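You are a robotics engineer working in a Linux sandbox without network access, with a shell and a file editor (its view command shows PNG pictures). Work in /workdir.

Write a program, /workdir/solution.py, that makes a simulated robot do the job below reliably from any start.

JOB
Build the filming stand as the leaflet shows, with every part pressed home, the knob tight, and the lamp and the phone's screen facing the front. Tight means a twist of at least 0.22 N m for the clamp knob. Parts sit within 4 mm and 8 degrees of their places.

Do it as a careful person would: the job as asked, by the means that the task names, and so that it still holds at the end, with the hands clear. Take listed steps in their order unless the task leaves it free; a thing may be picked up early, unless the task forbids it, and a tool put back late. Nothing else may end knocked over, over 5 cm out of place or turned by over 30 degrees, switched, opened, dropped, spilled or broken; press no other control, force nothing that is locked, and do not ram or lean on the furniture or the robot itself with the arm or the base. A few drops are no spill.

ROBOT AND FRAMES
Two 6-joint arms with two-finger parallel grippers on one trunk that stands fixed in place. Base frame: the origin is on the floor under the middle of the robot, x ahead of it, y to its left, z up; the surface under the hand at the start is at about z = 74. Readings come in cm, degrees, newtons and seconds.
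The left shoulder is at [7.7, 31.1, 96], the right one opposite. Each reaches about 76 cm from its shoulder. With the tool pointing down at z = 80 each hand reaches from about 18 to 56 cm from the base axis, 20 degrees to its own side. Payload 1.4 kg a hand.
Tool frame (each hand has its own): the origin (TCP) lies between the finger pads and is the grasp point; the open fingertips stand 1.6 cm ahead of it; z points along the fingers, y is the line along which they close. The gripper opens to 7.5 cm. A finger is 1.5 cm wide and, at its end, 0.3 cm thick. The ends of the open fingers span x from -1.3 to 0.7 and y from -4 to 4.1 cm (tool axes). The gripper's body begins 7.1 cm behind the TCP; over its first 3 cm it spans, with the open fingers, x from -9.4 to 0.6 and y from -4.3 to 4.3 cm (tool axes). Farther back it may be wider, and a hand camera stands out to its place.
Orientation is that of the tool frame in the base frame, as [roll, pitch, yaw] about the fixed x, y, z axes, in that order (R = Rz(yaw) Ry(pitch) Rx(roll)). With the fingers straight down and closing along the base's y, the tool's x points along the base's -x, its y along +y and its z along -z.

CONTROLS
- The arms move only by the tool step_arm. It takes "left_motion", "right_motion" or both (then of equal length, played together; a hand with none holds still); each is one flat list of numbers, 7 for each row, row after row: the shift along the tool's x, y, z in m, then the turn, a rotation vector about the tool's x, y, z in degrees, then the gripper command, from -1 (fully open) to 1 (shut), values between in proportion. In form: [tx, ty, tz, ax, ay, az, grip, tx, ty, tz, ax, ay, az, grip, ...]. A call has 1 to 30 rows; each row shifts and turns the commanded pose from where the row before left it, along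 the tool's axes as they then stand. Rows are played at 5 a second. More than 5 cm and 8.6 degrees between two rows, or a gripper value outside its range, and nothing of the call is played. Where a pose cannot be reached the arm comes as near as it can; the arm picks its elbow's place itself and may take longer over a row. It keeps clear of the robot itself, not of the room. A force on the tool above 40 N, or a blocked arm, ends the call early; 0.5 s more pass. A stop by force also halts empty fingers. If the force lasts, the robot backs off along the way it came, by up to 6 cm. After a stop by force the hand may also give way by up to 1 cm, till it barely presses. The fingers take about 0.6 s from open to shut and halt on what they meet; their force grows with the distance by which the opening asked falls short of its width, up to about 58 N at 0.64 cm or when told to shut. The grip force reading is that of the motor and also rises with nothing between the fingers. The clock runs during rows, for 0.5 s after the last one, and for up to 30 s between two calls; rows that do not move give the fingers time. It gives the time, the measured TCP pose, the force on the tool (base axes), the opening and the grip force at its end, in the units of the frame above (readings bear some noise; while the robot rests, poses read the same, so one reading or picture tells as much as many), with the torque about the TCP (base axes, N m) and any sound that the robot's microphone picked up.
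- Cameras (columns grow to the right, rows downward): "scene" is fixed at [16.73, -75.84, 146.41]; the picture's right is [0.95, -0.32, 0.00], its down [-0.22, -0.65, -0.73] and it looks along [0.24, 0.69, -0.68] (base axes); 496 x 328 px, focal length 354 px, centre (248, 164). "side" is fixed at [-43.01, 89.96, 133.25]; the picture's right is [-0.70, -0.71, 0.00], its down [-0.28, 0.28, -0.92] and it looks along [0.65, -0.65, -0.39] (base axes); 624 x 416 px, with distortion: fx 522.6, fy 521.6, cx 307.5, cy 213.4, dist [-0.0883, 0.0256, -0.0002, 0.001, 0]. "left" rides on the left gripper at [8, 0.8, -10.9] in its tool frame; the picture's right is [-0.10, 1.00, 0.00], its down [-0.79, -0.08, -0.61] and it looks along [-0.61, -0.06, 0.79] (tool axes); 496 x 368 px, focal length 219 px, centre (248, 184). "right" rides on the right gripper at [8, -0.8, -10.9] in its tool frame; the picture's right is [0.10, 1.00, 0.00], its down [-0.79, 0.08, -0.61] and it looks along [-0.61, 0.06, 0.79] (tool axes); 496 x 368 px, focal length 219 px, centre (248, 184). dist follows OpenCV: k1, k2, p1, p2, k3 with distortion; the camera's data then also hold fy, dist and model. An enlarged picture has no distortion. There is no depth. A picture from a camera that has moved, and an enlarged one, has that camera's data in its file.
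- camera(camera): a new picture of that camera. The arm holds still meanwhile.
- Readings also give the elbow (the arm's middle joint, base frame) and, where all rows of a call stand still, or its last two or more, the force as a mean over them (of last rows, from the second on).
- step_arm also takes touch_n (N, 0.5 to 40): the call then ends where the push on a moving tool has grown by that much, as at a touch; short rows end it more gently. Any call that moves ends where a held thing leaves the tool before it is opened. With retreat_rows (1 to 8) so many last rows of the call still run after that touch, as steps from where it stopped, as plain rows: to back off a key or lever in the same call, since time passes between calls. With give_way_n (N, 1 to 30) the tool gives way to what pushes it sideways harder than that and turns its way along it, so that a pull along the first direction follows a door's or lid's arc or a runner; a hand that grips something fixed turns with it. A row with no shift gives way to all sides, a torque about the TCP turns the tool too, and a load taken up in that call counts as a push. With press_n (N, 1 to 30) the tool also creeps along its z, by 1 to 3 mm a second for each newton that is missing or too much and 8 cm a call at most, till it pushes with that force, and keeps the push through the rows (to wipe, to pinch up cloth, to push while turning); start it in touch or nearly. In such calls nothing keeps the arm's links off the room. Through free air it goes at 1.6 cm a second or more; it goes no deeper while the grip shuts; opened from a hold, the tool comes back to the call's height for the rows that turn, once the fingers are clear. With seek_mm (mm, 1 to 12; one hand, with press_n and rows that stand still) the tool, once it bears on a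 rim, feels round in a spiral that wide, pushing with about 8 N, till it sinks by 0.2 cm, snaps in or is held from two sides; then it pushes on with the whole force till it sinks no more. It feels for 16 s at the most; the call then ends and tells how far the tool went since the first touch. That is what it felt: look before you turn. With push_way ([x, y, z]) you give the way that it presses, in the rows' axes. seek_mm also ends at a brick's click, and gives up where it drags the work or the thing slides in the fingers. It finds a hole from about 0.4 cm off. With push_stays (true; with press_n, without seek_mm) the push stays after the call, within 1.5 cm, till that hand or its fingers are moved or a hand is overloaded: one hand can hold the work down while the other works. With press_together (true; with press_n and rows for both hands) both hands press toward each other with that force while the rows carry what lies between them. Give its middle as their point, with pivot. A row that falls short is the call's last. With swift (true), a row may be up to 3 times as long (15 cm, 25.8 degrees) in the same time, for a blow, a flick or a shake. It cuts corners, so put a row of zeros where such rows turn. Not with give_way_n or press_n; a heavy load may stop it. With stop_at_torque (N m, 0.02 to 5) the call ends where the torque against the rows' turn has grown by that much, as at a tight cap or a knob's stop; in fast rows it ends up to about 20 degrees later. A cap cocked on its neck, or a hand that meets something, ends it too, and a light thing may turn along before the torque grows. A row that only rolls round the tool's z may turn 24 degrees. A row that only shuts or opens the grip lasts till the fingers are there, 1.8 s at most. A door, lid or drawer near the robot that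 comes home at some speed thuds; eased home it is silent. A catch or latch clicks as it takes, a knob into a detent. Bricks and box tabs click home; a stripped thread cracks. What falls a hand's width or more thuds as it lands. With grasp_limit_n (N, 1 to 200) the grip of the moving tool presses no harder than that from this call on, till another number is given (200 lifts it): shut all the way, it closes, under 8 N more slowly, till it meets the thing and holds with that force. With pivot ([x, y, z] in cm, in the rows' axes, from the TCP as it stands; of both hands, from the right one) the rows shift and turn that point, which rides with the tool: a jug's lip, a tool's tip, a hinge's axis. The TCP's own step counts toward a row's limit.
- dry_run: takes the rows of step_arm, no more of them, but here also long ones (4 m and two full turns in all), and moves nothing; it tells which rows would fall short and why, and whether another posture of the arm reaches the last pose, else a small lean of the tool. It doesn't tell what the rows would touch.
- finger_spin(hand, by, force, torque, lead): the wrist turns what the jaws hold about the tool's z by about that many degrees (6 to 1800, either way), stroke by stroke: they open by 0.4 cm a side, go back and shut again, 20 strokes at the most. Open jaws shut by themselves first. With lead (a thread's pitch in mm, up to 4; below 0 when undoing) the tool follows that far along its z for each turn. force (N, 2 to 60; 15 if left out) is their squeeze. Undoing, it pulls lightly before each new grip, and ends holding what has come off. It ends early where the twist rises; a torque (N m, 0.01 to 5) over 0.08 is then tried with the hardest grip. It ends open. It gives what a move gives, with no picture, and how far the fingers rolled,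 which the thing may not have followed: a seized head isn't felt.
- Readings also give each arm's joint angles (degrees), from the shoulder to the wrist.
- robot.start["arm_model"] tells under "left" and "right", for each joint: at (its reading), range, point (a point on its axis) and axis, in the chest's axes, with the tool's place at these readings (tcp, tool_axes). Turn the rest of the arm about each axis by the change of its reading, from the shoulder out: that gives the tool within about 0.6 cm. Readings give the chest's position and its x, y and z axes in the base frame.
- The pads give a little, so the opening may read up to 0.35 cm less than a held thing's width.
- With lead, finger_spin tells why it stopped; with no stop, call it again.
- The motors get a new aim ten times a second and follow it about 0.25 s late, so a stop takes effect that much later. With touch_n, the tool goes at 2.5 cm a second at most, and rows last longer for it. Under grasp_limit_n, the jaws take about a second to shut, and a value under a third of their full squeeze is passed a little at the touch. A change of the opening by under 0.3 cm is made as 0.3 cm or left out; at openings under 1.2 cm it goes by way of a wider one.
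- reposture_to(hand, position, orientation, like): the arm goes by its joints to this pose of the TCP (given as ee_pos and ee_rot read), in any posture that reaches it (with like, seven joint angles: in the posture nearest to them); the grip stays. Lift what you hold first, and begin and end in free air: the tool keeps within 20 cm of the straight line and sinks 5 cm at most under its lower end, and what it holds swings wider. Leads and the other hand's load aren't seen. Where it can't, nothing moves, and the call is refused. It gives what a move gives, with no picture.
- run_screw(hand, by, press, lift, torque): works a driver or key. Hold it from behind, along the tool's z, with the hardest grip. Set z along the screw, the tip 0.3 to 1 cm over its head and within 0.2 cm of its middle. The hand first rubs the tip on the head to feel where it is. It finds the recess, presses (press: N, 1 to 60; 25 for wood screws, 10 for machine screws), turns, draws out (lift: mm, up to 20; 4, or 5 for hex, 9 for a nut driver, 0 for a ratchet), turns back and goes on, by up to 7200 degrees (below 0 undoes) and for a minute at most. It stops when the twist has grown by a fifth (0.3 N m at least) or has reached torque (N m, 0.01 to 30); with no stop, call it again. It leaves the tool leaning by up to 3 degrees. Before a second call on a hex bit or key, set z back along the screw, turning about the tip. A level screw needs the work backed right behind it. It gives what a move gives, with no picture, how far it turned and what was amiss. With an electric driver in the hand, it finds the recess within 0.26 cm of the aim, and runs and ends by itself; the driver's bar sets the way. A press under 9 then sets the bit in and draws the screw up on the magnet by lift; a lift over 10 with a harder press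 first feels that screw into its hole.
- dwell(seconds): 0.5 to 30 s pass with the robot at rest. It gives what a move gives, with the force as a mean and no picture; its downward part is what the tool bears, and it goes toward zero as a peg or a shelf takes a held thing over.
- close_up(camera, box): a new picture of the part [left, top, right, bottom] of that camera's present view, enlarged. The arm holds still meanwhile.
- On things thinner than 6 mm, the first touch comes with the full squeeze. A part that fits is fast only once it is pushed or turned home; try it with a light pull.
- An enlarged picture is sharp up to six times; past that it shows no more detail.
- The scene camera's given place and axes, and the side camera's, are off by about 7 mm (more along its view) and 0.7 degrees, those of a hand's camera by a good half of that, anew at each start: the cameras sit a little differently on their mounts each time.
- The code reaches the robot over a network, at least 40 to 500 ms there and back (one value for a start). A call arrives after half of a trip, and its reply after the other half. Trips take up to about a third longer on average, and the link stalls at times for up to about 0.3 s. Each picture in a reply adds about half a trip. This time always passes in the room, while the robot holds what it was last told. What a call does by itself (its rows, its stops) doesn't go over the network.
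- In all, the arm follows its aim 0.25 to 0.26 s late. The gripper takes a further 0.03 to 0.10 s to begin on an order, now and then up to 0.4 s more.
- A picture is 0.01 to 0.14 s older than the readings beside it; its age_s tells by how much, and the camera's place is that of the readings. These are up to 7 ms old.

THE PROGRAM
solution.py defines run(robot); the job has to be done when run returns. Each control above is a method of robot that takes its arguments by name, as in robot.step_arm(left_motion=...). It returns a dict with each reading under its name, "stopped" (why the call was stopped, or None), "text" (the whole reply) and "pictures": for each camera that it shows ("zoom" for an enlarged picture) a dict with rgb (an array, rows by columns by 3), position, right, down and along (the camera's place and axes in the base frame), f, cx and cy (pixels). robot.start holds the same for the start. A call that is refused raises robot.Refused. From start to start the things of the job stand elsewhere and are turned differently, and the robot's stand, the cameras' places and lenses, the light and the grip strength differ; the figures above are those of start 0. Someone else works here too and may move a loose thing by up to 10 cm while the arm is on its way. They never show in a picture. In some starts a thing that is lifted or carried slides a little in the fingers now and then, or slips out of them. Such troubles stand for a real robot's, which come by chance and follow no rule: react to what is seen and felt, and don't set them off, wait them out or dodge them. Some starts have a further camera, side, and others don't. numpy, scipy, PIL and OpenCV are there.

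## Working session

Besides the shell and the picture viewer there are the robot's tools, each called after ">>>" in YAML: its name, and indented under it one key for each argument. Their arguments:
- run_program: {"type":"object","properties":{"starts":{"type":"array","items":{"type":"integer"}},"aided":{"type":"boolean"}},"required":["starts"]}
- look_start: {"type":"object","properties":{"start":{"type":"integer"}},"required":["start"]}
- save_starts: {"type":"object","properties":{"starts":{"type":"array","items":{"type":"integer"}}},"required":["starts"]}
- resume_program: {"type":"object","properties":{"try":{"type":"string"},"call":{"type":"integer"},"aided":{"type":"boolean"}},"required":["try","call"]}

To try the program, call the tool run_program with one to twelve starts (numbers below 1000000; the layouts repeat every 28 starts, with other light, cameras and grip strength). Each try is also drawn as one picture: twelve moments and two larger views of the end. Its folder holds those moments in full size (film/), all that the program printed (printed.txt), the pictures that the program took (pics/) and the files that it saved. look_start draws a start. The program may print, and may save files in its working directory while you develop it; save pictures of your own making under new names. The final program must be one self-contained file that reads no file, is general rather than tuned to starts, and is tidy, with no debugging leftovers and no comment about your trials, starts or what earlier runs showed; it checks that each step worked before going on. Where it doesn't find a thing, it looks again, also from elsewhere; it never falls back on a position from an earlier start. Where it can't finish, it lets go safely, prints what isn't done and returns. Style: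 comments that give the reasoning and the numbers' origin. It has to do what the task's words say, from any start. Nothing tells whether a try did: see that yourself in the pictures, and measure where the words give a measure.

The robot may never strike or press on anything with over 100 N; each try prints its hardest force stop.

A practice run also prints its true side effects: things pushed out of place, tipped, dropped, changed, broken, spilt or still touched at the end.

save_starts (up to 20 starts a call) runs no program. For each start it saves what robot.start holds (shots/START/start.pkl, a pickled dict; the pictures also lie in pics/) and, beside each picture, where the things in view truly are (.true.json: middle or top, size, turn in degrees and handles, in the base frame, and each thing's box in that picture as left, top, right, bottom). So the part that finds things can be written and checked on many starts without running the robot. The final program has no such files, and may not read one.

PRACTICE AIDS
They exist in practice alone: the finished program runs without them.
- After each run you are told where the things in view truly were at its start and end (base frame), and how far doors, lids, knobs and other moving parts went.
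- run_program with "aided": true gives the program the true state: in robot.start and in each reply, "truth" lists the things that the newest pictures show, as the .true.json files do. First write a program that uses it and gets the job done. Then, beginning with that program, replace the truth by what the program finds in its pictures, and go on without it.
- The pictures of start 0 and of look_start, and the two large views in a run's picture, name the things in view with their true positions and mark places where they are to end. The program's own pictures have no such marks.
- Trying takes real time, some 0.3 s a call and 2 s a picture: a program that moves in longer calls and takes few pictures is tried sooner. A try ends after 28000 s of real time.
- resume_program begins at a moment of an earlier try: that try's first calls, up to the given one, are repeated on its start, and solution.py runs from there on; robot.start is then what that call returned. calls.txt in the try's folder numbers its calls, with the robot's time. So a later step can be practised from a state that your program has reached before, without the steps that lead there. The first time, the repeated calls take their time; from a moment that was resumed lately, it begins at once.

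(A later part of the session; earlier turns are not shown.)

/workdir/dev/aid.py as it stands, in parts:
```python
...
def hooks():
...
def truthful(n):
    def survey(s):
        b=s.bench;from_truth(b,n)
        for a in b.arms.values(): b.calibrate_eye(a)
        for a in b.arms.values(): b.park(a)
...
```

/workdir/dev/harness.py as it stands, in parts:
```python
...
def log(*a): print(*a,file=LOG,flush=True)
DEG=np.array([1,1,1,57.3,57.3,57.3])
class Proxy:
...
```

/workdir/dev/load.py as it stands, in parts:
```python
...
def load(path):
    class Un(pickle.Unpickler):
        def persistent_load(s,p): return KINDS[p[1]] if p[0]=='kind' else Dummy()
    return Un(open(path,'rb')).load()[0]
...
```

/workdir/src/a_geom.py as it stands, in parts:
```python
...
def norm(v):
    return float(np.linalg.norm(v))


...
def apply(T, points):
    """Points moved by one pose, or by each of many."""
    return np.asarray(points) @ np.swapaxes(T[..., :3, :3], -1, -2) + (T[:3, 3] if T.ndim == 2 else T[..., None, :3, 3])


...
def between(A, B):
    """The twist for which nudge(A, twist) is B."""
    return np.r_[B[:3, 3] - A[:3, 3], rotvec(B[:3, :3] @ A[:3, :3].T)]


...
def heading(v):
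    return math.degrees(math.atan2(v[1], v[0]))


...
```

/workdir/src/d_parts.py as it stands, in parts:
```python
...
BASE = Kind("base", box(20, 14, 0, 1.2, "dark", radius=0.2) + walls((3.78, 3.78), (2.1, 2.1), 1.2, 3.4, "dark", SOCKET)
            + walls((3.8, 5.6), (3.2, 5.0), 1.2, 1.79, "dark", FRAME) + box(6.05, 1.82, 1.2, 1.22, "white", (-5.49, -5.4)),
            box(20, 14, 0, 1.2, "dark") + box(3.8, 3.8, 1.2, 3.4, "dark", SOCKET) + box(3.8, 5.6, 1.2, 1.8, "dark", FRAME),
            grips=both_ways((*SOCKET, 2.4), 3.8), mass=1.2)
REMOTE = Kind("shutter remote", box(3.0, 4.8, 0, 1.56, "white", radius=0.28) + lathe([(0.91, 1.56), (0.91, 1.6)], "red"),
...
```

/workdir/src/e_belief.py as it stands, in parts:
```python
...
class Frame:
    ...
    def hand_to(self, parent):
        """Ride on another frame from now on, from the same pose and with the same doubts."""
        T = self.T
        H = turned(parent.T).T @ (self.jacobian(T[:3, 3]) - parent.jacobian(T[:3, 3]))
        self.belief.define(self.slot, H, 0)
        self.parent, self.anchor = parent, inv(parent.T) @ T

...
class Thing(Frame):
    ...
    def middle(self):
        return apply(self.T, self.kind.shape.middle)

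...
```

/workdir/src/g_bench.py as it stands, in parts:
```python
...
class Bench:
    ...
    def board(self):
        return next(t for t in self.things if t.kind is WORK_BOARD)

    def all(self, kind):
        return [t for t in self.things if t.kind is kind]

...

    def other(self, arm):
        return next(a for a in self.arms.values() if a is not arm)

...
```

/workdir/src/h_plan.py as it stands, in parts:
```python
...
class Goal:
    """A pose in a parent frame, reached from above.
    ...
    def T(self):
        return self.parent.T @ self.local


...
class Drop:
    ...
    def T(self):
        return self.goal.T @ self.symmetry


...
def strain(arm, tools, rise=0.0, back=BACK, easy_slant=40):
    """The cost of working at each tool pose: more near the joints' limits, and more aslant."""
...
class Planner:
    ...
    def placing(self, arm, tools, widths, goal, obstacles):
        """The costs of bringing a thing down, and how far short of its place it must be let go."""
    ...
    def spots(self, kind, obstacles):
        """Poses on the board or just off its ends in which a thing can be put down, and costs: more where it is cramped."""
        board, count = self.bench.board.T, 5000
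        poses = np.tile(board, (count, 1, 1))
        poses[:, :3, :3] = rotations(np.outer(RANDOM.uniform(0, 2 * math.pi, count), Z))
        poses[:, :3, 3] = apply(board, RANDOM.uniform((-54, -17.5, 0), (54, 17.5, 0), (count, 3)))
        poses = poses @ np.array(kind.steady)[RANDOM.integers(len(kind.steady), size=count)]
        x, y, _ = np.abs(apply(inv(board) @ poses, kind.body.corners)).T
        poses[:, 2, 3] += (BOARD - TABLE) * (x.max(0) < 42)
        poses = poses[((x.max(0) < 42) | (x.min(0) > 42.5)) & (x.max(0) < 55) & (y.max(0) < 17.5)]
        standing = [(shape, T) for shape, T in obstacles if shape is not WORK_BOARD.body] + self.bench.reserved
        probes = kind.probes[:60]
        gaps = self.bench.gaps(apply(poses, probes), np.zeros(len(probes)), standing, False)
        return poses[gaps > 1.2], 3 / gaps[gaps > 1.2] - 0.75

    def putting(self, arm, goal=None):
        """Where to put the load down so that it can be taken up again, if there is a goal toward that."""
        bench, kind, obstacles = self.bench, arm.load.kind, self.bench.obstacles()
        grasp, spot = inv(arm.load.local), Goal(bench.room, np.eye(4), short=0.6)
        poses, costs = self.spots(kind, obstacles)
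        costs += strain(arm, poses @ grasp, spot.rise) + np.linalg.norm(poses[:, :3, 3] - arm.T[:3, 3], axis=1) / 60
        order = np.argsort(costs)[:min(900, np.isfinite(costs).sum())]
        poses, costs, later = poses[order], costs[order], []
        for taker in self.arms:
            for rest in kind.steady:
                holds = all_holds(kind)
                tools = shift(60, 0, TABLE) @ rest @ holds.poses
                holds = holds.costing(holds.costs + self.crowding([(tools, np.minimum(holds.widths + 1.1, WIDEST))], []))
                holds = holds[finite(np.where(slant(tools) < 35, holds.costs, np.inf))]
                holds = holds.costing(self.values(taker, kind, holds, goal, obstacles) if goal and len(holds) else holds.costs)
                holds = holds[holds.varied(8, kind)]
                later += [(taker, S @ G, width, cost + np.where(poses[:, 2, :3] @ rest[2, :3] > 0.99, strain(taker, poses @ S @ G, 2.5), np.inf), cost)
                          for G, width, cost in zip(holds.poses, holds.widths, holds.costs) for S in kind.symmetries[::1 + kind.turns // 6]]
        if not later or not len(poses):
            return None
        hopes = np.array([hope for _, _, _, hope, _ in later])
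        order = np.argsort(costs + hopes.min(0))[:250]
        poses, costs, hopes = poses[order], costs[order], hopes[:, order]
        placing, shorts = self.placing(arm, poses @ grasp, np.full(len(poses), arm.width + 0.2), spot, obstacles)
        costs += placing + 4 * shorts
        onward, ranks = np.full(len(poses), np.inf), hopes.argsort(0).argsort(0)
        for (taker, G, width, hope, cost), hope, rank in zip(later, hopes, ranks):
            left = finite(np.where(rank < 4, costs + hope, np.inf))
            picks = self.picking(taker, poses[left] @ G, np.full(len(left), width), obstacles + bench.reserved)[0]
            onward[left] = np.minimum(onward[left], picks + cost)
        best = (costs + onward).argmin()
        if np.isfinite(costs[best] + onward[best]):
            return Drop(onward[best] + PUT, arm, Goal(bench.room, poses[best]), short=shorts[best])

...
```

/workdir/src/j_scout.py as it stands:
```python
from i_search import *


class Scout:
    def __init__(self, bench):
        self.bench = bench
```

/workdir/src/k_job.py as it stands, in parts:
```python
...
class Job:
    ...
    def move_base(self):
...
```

```bash
cd /workdir && sed -i 's/grips=both_ways((\*SOCKET, 2.4), 3.8), mass=1.2)/grips=both_ways((*SOCKET, 2.4), 3.8), mass=1.4)/' src/d_parts.py && cat > dev/e1.py <<'E'
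from aid import *
from k_job import *
def tr(j,cam='scene'):
    j.robot.close_up(camera=cam,box=[0,0,496,328])
    return [(t['name'][:5],t['centre'],t['yaw'],t['tilt']) for t in j.robot.truth if t['name'] in('stand base','work board')]
def main(robot):
    try:
        n=int(os.getcwd().split('start')[-1]);hooks();truthful(n)
        j=Job(Proxy(robot));j.scout.survey();b=j.bench;base=b.all(BASE)[0]
        line=Arm.line
        def logged(arm,T,*a,**k):
            r=line(arm,T,*a,**k)
            if arm.load is base: log(r,'ff',k.get('force'),'lag',(between(arm.T,T)*DEG).round(1),'F',arm.reply[arm.side+'_ft_force'],arm.reply[arm.side+'_ft_torque'],'q',arm.q.round(),'w',arm.width,'est',base.middle.round(1),round(heading(base.T[:,0])),tr(j))
            return r
        Arm.line=logged
        j.move_base()
    except Exception: log(traceback.format_exc())
E
```

```text
(no output)
```

>>> run_program:
  starts: [12,16]
  aided: true

```text
start 12: the program ran to its end; ended at 85 s after 47 calls; force stops 0; side effects: none; picture: runs/027_start12/film.png
truly, at the start (base frame, cm): stand base middle [52.1, 2.2, 76.3], turned -87.0 degrees; spacer sleeve middle [32.8, 18.2, 75.5], turned -154.0 degrees; short stand arm middle [55.4, 25.4, 75.6], turned 114.0 degrees; spacer sleeve middle [42.2, 43.1, 75.5], turned 119.0 degrees; long stand arm middle [46.9, 31.4, 75.6], turned -87.0 degrees; spacer sleeve middle [25.8, 24.6, 75.5], turned -62.0 degrees; medium stand arm middle [27.2, -2.9, 75.6], turned 23.0 degrees; phone middle [48.4, -12.1, 78.6], turned -177.0 degrees; shutter remote middle [32.4, -35.9, 75.4], turned 6.0 degrees; square column middle [31.4, -23.1, 75.9], turned 8.0 degrees; clamp knob middle [31.4, -13.9, 75.6],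 turned 3.0 degrees; microphone middle [34.9, -42.1, 75.1], turned 101.0 degrees; foam windscreen middle [27.5, -31.5, 76.1], turned 10.0 degrees; video lamp middle [48.3, -32.1, 78.7], turned -87.0 degrees; phone cradle middle [48.5, -15.9, 77.1], turned 3.0 degrees; work board middle [41.6, 3.6, 74.3], turned -87.0 degrees
truly, at the end (base frame, cm): stand base middle [37.8, 11.5, 76.3], turned -90.0 degrees; spacer sleeve middle [34.3, 27.8, 75.5], turned -27.0 degrees; short stand arm middle [55.2, 25.5, 75.6], turned 114.0 degrees; spacer sleeve middle [42.0, 43.2, 75.5], turned 119.0 degrees; long stand arm middle [46.7, 31.5, 75.6], turned -87.0 degrees; spacer sleeve middle [25.6, 24.7, 75.5], turned -62.0 degrees; medium stand arm middle [27.1, -2.8, 75.6], turned 24.0 degrees; phone middle [48.2, -12.0, 78.6], turned -177.0 degrees; shutter remote middle [32.3, -35.8, 75.4], turned 6.0 degrees; square column middle [31.2, -23.0, 75.9], turned 8.0 degrees; clamp knob middle [31.3, -13.8, 75.6], turned 3.0 degrees; microphone middle [34.9, -42.1, 75.1], turned 101.0 degrees; foam windscreen middle [27.4, -31.4, 76.1], turned 75.0 degrees; video lamp middle [48.2, -32.0, 78.7], turned -87.0 degrees; phone cradle middle [48.4, -15.8, 77.1], turned 3.0 degrees; work board middle [41.4, 3.7, 74.3], turned -87.0 degrees

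start 16: the program ran to its end; ended at 141 s after 91 calls; force stops 0; side effects: none; picture: runs/027_start16/film.png
truly, at the start (base frame, cm): stand base middle [53.0, 4.8, 76.3], turned 93.0 degrees; spacer sleeve middle [42.1, 25.7, 75.5], turned 93.0 degrees; short stand arm middle [58.9, 24.9, 75.6], turned 30.0 degrees; spacer sleeve middle [33.0, 44.0, 75.5], turned -174.0 degrees; long stand arm middle [58.7, 39.4, 75.6], turned 178.0 degrees; spacer sleeve middle [47.4, 41.0, 75.5], turned -174.0 degrees; medium stand arm middle [34.0, 15.2, 75.6], turned 160.0 degrees; phone middle [51.1, -9.9, 78.6], turned 180.0 degrees; shutter remote middle [41.9, -41.3, 74.8], turned 29.0 degrees; square column middle [31.0, -33.6, 75.8], turned -113.0 degrees; clamp knob middle [37.9, -10.8, 75.6], turned 63.0 degrees; microphone middle [25.7, -22.5, 75.1], turned -170.0 degrees; foam windscreen middle [47.1, -39.7, 75.5], turned 15.0 degrees; video lamp middle [50.0, -29.9, 78.7], turned -90.0 degrees; phone cradle middle [51.1, -13.7, 77.1], turned 0.0 degrees; work board middle [45.2, 6.1, 74.3], turned -90.0 degrees
truly, at the end (base frame, cm): stand base middle [43.5, 11.1, 76.3], turned -126.0 degrees; spacer sleeve middle [40.9, 26.2, 75.5], turned 94.0 degrees; short stand arm middle [57.6, 25.6, 75.6], turned 31.0 degrees; spacer sleeve middle [31.6, 44.3, 75.5], turned -173.0 degrees; long stand arm middle [57.2, 40.1, 75.6], turned 179.0 degrees; spacer sleeve middle [46.0, 41.5, 75.5], turned -173.0 degrees; medium stand arm middle [35.1, 36.0, 75.6], turned -69.0 degrees; phone middle [50.4, -9.3, 78.6], turned -179.0 degrees; shutter remote middle [41.9, -41.3, 74.8], turned 29.0 degrees; square column middle [30.7, -33.3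, 75.8], turned -112.0 degrees; clamp knob middle [37.2, -10.4, 75.6], turned 64.0 degrees; microphone middle [25.6, -22.5, 75.1], turned -171.0 degrees; foam windscreen middle [47.1, -39.7, 75.5], turned 15.0 degrees; video lamp middle [49.6, -29.3, 78.7], turned -89.0 degrees; phone cradle middle [50.4, -13.1, 77.1], turned 1.0 degrees; work board middle [44.2, 6.7, 74.3], turned -89.0 degrees
```

```bash
cd /workdir && ./l2 12 "GRASP base" "^  o[0-9]\|settle" 300 | sed "s/'stand', //; s/'work ', //; s/, 76.3//; s/, 74.3//; s/True //"; ./l2 16 "GRASP base" "^  o[0-9]\|settle" 300 | sed "s/'stand', //; s/'work ', //; s/, 76.3//; s/, 74.3//; s/True //" | awk 'NR<14 || NR%4==0'
```

```text
runs/027_start12
[25 t=51] GRASP base left cost 1.8 slant 25 at [52.1 2.2 76.3] grip [-. 2.2 3.03]
 width 3.8 want 3.8 off [-. -.06 -.03 -.19 -.17 -.11]
ff [-1.83 2.37 .] lag [-.2 .1 -.1 -.1 .4 -.3] F [15.0, -12.4, -15.2] [.76, .36, .26] q [-29. 54. 73. 32. -13. -31.] w 3.8 est [49.3 5.7 76.4] -87 [([49.4, 5.5, 76.4], -87.0, 1), ([41.6, 3.6], -87.0, 0)]
ff [-2.85 1.66 -.] lag [-.2 .1 -. -.2 .4 .2] F [12.8, -9.7, -15.4] [.82, .28, .2] q [-30. 46. 89. 24. -13. -29.] w 3.8 est [45.9 7.7 76.3] -88 [([45.9, 7.5], -88.0, 0), ([41.6, 3.6], -87.0, 0)]
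ff [-3.29 1.5 -.] lag [-.2 -. -.1 -.2 .6 .5] F [12.4, -8.0, -15.3] [.58, .33, .05] q [-30. 38. 103. 17. -13. -29.] w 3.8 est [42.1 9.6 76.3] -89 [([42.2, 9.5], -89.0, 0), ([41.6, 3.6], -87.0, 0)]
ff [-3.56 1.47 -.] lag [-.4 .2 -.1 -.1 1.1 .8] F [12.6, -6.0, -15.1] [.62, .28, -.11] q [-31. 31. 115. 11. -13. -28.] w 3.8 est [38.5 11.1 76.4] -90 [([38.7, 11.0], -90.0, 0), ([41.5, 3.7], -87.0, 0)]
ff [-4.2 1.84 -.] lag [-.4 .1 -.1 -.2 .9 .6] F [11.8, -6.5, -15.0] [.53, .22, -.06] q [-31. 29. 118. 10. -13. -28.] w 3.8 est [37.5 11.6 76.3] -91 [([37.8, 11.5], -90.0, 0), ([41.4, 3.7], -87.0, 0)]
runs/027_start16
[26 t=54] GRASP base left cost 5.0 slant 10 at [53. 4.8 76.3] grip [.12 2.5 3.09]
 width 3.8 want 3.8 off [.02 -.03 .01 -.75 .65 -.03]
ff [-.09 .36 .] lag [-.4 .3 -.1 .3 .9 3.4] F [20.2, -11.3, -14.4] [.16, .53, -.65] q [-31. 71. 37. 66. 8. 51.] w 3.78 est [53.3 4.9 76.4] 99 [([53.1, 4.5], 98.0, 0), ([45.2, 6.1], -90.0, 0)]
ff [-1.44 1.21 -.] lag [-.2 .4 -. .3 .7 4.4] F [12.3, -5.9, -11.7] [.1, -.01, -.69] q [-31. 70. 39. 64. 7. 43.] w 3.78 est [52.9 5.3 76.3] 108 [([52.9, 4.7], 107.0, 0), ([45.2, 6.1], -90.0, 0)]
ff [-1.21 1.75 -.] lag [-.3 .6 -.1 .6 1.1 4.7] F [17.7, -13.0, -14.1] [.14, .14, -.73] q [-31. 69. 41. 62. 5. 33.] w 3.78 est [52.8 5.6 76.5] 117 [([52.7, 4.9], 116.0, 0), ([45.1, 6.1], -90.0, 0)]
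ff [-1.2 2.38 -.] lag [-.2 .5 -.1 .4 .9 3.8] F [16.8, -12.6, -10.3] [.24, .37, -.58] q [-30. 69. 42. 61. 5. 32.] w 3.78 est [52.6 5.7 76.4] 118 [([52.7, 5.0], 117.0, 0), ([45.1, 6.2], -90.0, 0)]
ff [-1.33 2.73 -.] lag [-.1 .5 -.1 .2 .9 4.3] F [7.4, -6.3, -11.6] [-.14, -.02, -.8] q [-30. 68. 44. 60. 4. 24.] w 3.78 est [52.3 6.2 76.4] 127 [([52.4, 5.5], 126.0, 0), ([45.1, 6.2], -90.0, 0)]
ff [-1.25 2.97 -.] lag [-.3 .3 -.2 .1 1.3 4.2] F [15.0, -11.9, -14.6] [.08, .0, -.69] q [-30. 67. 46. 58. 2. 14.] w 3.8 est [52.1 6.7 76.5] 137 [([52.2, 6.1], 136.0, 0), ([45.1, 6.2], -90.0, 0)]
ff [-2.41 2.45 -.] lag [-.2 .3 -.2 -.3 1.1 5.3] F [16.5, -10.5, -9.9] [.09, .15, -.91] q [-30. 66. 47. 57. . 6.] w 3.78 est [51.5 7.1 76.6] 145 [([51.8, 6.5], 145.0, 0), ([45.1, 6.3], -90.0, 0)]
ff [-1.63 2.3 -.] lag [-.4 .1 -.3 -.5 1.3 4.2] F [12.6, -9.5, -13.8] [.11, .05, -.62] q [-29. 65. 48. 57. -2. -4.] w 3.8 est [51.3 7.7 76.7] 156 [([51.5, 7.1], 156.0, 0), ([45.0, 6.3], -90.0, 0)]
ff [-3.15 1.46 -.] lag [-.2 .3 -.4 -.5 1.2 4.4] F [9.3, -5.9, -13.9] [.31, -.01, -.73] q [-29. 64. 50. 56. -4. -13.] w 3.8 est [50.5 7.7 76.7] 166 [([50.9, 7.4], 165.0, 0), ([45.0, 6.4], -90.0, 0)]
ff [-1.8 2.61 -.] lag [-.6 -.1 -.4 -1. 1.6 5.5] F [15.2, -9.4, -10.0] [.09, .02, -1.03] q [-29. 64. 50. 56. -6. -21.] w 3.8 est [50.5 8.4 76.7] 174 [([50.8, 7.9], 173.0, 0), ([45.0, 6.4], -90.0, 0)]
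ff [-3.23 1.4 -.] lag [-.4 .2 -.4 -.6 1.4 4.8] F [14.7, -7.7, -10.3] [.56, .14, -.73] q [-29. 64. 50. 56. -6. -22.] w 3.78 est [50.3 8. 76.7] 175 [([50.8, 7.9], 174.0, 0), ([45.0, 6.4], -90.0, 0)]
ff [-3.01 -.23 -.] lag [-.3 -. -.6 -.9 1.3 5.3] F [14.9, -5.8, -8.8] [.54, .21, -.89] q [-28. 63. 53. 57. -9. -40.] w 3.78 est [49.2 8.4 77.] -166 [([49.8, 8.5], -167.0, 0), ([44.8, 6.5], -90.0, 0)]
ff [-1.2 1.73 -.] lag [-.5 -.7 -1. -1.6 1.2 4.] F [15.7, -7.5, -10.7] [.24, .48, -.73] q [-27. 56. 64. 56. -12. -60.] w 3.78 est [46.9 9.8 77.3] -145 [([47.3, 10.0], -146.0, 0), ([44.5, 6.6], -90.0, 0)]
ff [-6.1 3.16 -.] lag [-.2 -.3 -1.6 -.8 .8 4.4] F [15.8, -5.8, -8.0] [-.03, .02, -.79] q [-27. 47. 80. 52. -12. -81.] w 3.78 est [42.9 10.7 77.9] -125 [([43.5, 11.1], -126.0, 0), ([44.2, 6.7], -89.0, 0)]
```

```bash
cd /workdir
python3 - <<'E'
import re
def sub(path,a,b,n=1):
    s=open(path).read();assert s.count(a)>=1,(path,a);open(path,'w').write(s.replace(a,b) if n==0 else s.replace(a,b,n))
sub('src/g_bench.py','''    def other(self, arm):''','''    def lay(self, thing):
        """A thing lies loose from now on. What lies on the board goes along if the board is pushed."""
        on_board = (np.abs(apply(inv(self.board.T), thing.middle)[:2]) < (42, 17.5)).all()
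        thing.hand_to(self.board if on_board else self.room)

    def loose(self, thing):
        return thing.parent in (self.room, self.board)

    def other(self, arm):''')
sub('src/h_plan.py','''        poses = poses @ np.array(kind.steady)[RANDOM.integers(len(kind.steady), size=count)]
''','''        poses = poses @ np.array(kind.steady)[RANDOM.integers(len(kind.steady), size=count)]
''')
sub('src/h_plan.py','''        grasp, spot = inv(arm.load.local), Goal(bench.room, np.eye(4), short=0.6)
        poses, costs = self.spots(kind, obstacles)
        costs += strain(arm, poses @ grasp, spot.rise) + np.linalg.norm(poses[:, :3, 3] - arm.T[:3, 3], axis=1) / 60
        order = np.argsort(costs)[:min(900, np.isfinite(costs).sum())]
        poses, costs, later = poses[order], costs[order], []
''','''        grasp, spot = inv(arm.load.local), Goal(bench.room, np.eye(4), short=0.6)
        poses, costs = self.spots(kind, obstacles)

        def turns(poses):
            """Of the thing's symmetries, that which has the hand most upright."""
            return kind.symmetries[(poses[:, 2, :3] @ (kind.symmetries @ grasp)[:, :3, 2].T).argmin(1)]

        costs += strain(arm, poses @ turns(poses) @ grasp, spot.rise) + np.linalg.norm(poses[:, :3, 3] - arm.T[:3, 3], axis=1) / 60
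        order = np.argsort(costs)[:min(900, np.isfinite(costs).sum())]
        poses, costs, later = poses[order], costs[order], []
''')
sub('src/h_plan.py','placing, shorts = self.placing(arm, poses @ grasp, np.full','placing, shorts = self.placing(arm, poses @ turns(poses) @ grasp, np.full')
sub('src/h_plan.py','Goal(bench.room, poses[best]), short=shorts[best])','Goal(bench.room, poses[best]), turns(poses)[best], shorts[best])')
E
cat dev/simjob.py sj; time ./sj; cat /tmp/sj.txt | tr -d '\n' | sed 's/\([0-9]s\)\([0-9]\)/\1\n\2/g'
```

```text
from offline import *
from h_plan import *
I=np.eye(6)*.01;V=len(sys.argv)<5
def hold(th,p):
    a=p.arm;a.load=th;a.width=p.width-.2;a.q=a.joints(shift(z=3)@th.T@p.grasp);th.reset(a,inv(p.grasp),I)
def drop(b,a,parent,local): th=a.load;a.load=None;th.reset(parent,local,I);a.q=a.home
def why(b,pl,th):
    H=all_holds(th.kind);f=lambda o:sum(len(finite(pl.picking(a,th.T@H.poses,H.widths,o)[0])) for a in pl.arms)
    o=[t.name for t in b.things if t is not th and norm(t.middle-th.middle)<20 and f(b.obstacles(th,t))]
    return f"NOPICK@{th.middle[:2].round()} reach {sum(len(finite(strain(a,th.T@H.poses,2.5))) for a in pl.arms)} alone {f([(b.board.kind.body,b.board.T)])} {o}"
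def run(n):
    b=layout(n);pl=Planner(b);base=get(b,BASE)[0];placed={};done=[];o=[];t0=time.time()
    for a in pl.arms: a.q=a.home=inverse(shift(*foot(a.side))@turn(Z,85*SIDES[a.side])@shift(22,0,4)@turn(Y,180),a.side)
    path,blocking=pl.base_path(base);b.reserved=[(BASE.body,T) for T in path[::2]]
    o.append(f'{apply(path[-1],(0,2.5,0))[:2].round()}')
    for th in blocking:
        p=pl.pick(th)
        if not p: o.append(f'\n   clear {th.name} {why(b,pl,th)}\n  ');b.things.remove(th) if 0 else None;continue
        T=th.T;hold(th,p);d=pl.putting(p.arm);o.append('-'+th.name[:2] if d else f'\n   NOSPOT {th.name}\n  ');drop(b,p.arm,b.room,d.T if d else T)
    while len(path)>1:
        try: p,far=pl.dragging(base,path)
        except Trouble: o.append('NO DRAG');base.reset(b.room,path[-1],I);break
        o.append(f'>{p.arm.side[0]}{slant(base.T@p.grasp):.0f}');path=path[far-1:];base.reset(b.room,path[0],I)
    b.reserved=[(Shape(box(28,20,0,20,"black",(2,0)),None),base.T)]
    for kind,goal in leaflet(base,placed):
        th=min([t for t in get(b,kind) if t not in done],key=lambda t:norm(t.middle-goal.T[:3,3]));e=kind.name[:2]+':';a=None
        for k in range(5):
            if a is None:
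                p=pl.pick(th,goal)
                if not p: e=f'\n   {kind.name} {why(b,pl,th)}\n  ';break
                hold(th,p);a=p.arm;e+=a.side[0]+'*'*p.skewed
            d=pl.direct(a,goal);T,m=pl.meeting(a,goal) if d.cost>PASS+4 else (None,None)
            best=min(d.cost,m.cost if m else np.inf);s=pl.putting(a,goal) if kind.steady and best>PUT+4 else None
            if s and s.cost<best: drop(b,a,b.room,s.T);a=None;e+='_'
            elif m and m.cost<d.cost: drop(b,a,b.room,T);hold(th,m);a=m.arm;e+=a.side[0]
            elif d.cost<np.inf: e+=f'{slant(d.T@inv(th.local)):.0f}';break
            else: e=f'\n   {kind.name} STUCK {e}\n  ';break
        if a: drop(b,a,b.room,np.eye(4))
        o.append(e);th.reset(goal.parent,goal.local,I);placed[kind]=th;done.append(th)
    if not V: o=[e for e in o if '\n' in e or '*' in e or 'NO' in e or (':' in e and int(''.join(c for c in e if c.isdigit()) or 0)>30)]
    print(n,*o,f'{time.time()-t0:.0f}s',flush=True)
if __name__=='__main__':
    for n in sys.argv[1:]: run(int(n))
#!/bin/bash
cd /workdir; ./py dev/simjob.py $(seq 0 2 27) > /tmp/o1 2>&1 & ./py dev/simjob.py $(seq 1 2 27) > /tmp/o2 2>&1; wait; cat /tmp/o1 /tmp/o2 | sed 's/  */ /g; s/sl:l[0-9]* //g; s/\. / /g; s/\.\]/]/g' > /tmp/sj.txt
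0 co:r*l5 la:rl40 22s
2 15s
4 co:r65 lo:l35 la:r*_rl10 mi:r*_rl0 ph:r35 16s
6 sh:l35 la:r*l15 13s
8 sh:l*27  microphone NOPICK@[63 -3] reach 355 alone 0 [] 10s
10 co:r*l10 sh:l35 cr:r*l0 mi:r*l5 13s
12 me:r35 12s
14 co:r*l0 mi:r*l0 12s
16 8s
18 8s
20 15s
22  microphone NOPICK@[ 58 -51] reach 95 alone 12 ['parts block'] wi:l45 14s
24 sh:l35 14s
26 wi:l70 13s
1 25s
3 lo:l*_l0 ph:r35 15s
5 cr:r*l15 10s
7 me:r35 cr:r*l0 19s
9 sh:l*_l0  cradle NOPICK@[ 69 -18] reach 226 alone 0 [] mi:r*_rl0 ph:r35 15s
11 me:l40 11s
13 la:rl40 9s
15 co:r*l5 16s
17 mi:r*l0  windscreen NOPICK@[72 -7] reach 388 alone 0 [] 10s
19 la:rl40 11s
21 co:r*l5 sh:l*_l0 26s
23 co:r*l5 15s
25 mi:r*l0 10s
27 co:r*l5 sh:l*_l15 wi:l75 16s
real	3m29.248s
user	6m14.017s
sys	0m10.936s
```

```bash
cd /workdir && grep -A9 "sink off" runs/025_start16/log.txt | grep " sleeve sup\| short arm sup\|sink" | cut -c1-220 | tail -8; tail -12 runs/025_start16/log.txt | head -3 | cut -c1-200; ls start0/pics; ./py - <<'E'
import json
d=json.load(open('/workdir/shots/0/pics/000_scene.true.json')) if __import__('os').path.exists('/workdir/shots/0/pics/000_scene.true.json') else None
print(str(d)[:900])
E
```

```text
  [117 t=213] sink off [-0.04 -0.13 -0.02 -0.28 -0.08 -0.32] h -0.02 F [2.4, 2.3, -0.1]
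  [206 t=359] sink off [ 0.04 -0.    0.24 -0.24 -0.02 -0.08] h 0.24 F [-4.3, 2.4, 2.2]
  o45 [217] sleeve sup 0.75 n 240 d [-0.44  0.22  0.27 -0.25  0.46  0.65] true [41.6, 26.0, 75.5] yaw 93.0 tilt 0 est-true [ 0.34 -0.19  0.04]
  [252 t=428] sink off [-0.04  0.    4.76 -0.22 -0.14  0.16] h 4.76 F [0.6, -0.7, 2.4]
  o55 [259] sleeve sup 0.91 n 93 d [-0.06  0.25  0.2   1.58  0.12 -0.33] true [50.2, 5.5, 79.3] yaw 98.0 tilt 0 est-true [ 0.2  -0.18  0.15]
  [362 t=608] sink off [-0.06 -0.    2.42 -0.39  0.37 -0.08] h 2.39 F [1.0, -0.6, 3.0]
  File "/workdir/src/k_job.py", line 261, in fit_part
    self.grasp(thing, pick)
    ~~~~~~~~~~^^^^^^^^^^^^^
000_left.json
000_left.png
000_right.json
000_right.png
000_scene.json
000_scene.png
000_side.json
000_side.png
{'time_s': 0.0, 'things': [{'name': 'stand base', 'centre': [41.2, 4.0, 76.3], 'size': [20.0, 14.0, 3.4], 'yaw': -88.0, 'tilt': 0, 'foot_top_z': [74.6, 78.0], 'box': [205, 119, 269, 170]}, {'name': 'spacer sleeve', 'centre': [30.7, 17.4, 75.5], 'size': [3.2, 3.2, 1.8], 'yaw': 132.0, 'tilt': 0, 'foot_top_z': [74.6, 76.4], 'box': [186, 118, 200, 130]}, {'name': 'short stand arm', 'centre': [42.8, 33.6, 75.6], 'size': [10.4, 3.4, 2.0], 'yaw': 75.0, 'tilt': 0, 'foot_top_z': [74.6, 76.6]}, {'name': 'spacer sleeve', 'centre': [57.9, 17.8, 75.5], 'size': [3.2, 3.2, 1.8], 'yaw': -154.0, 'tilt': 0, 'foot_top_z': [74.6, 76.4], 'box': [263, 102, 277, 113]}, {'name': 'long stand arm', 'centre': [45.7, 17.7, 75.6], 'size': [14.4, 3.4, 2.0], 'yaw': -178.0, 'tilt': 0, 'foot_top_z': [74.6, 76.6], 'box': [229, 105, 258, 120]}, {'name': 'spacer sleeve', 'centre': [31.3, 44.3, 75.5], 'size': [3.2, 3.2, 1.8
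```

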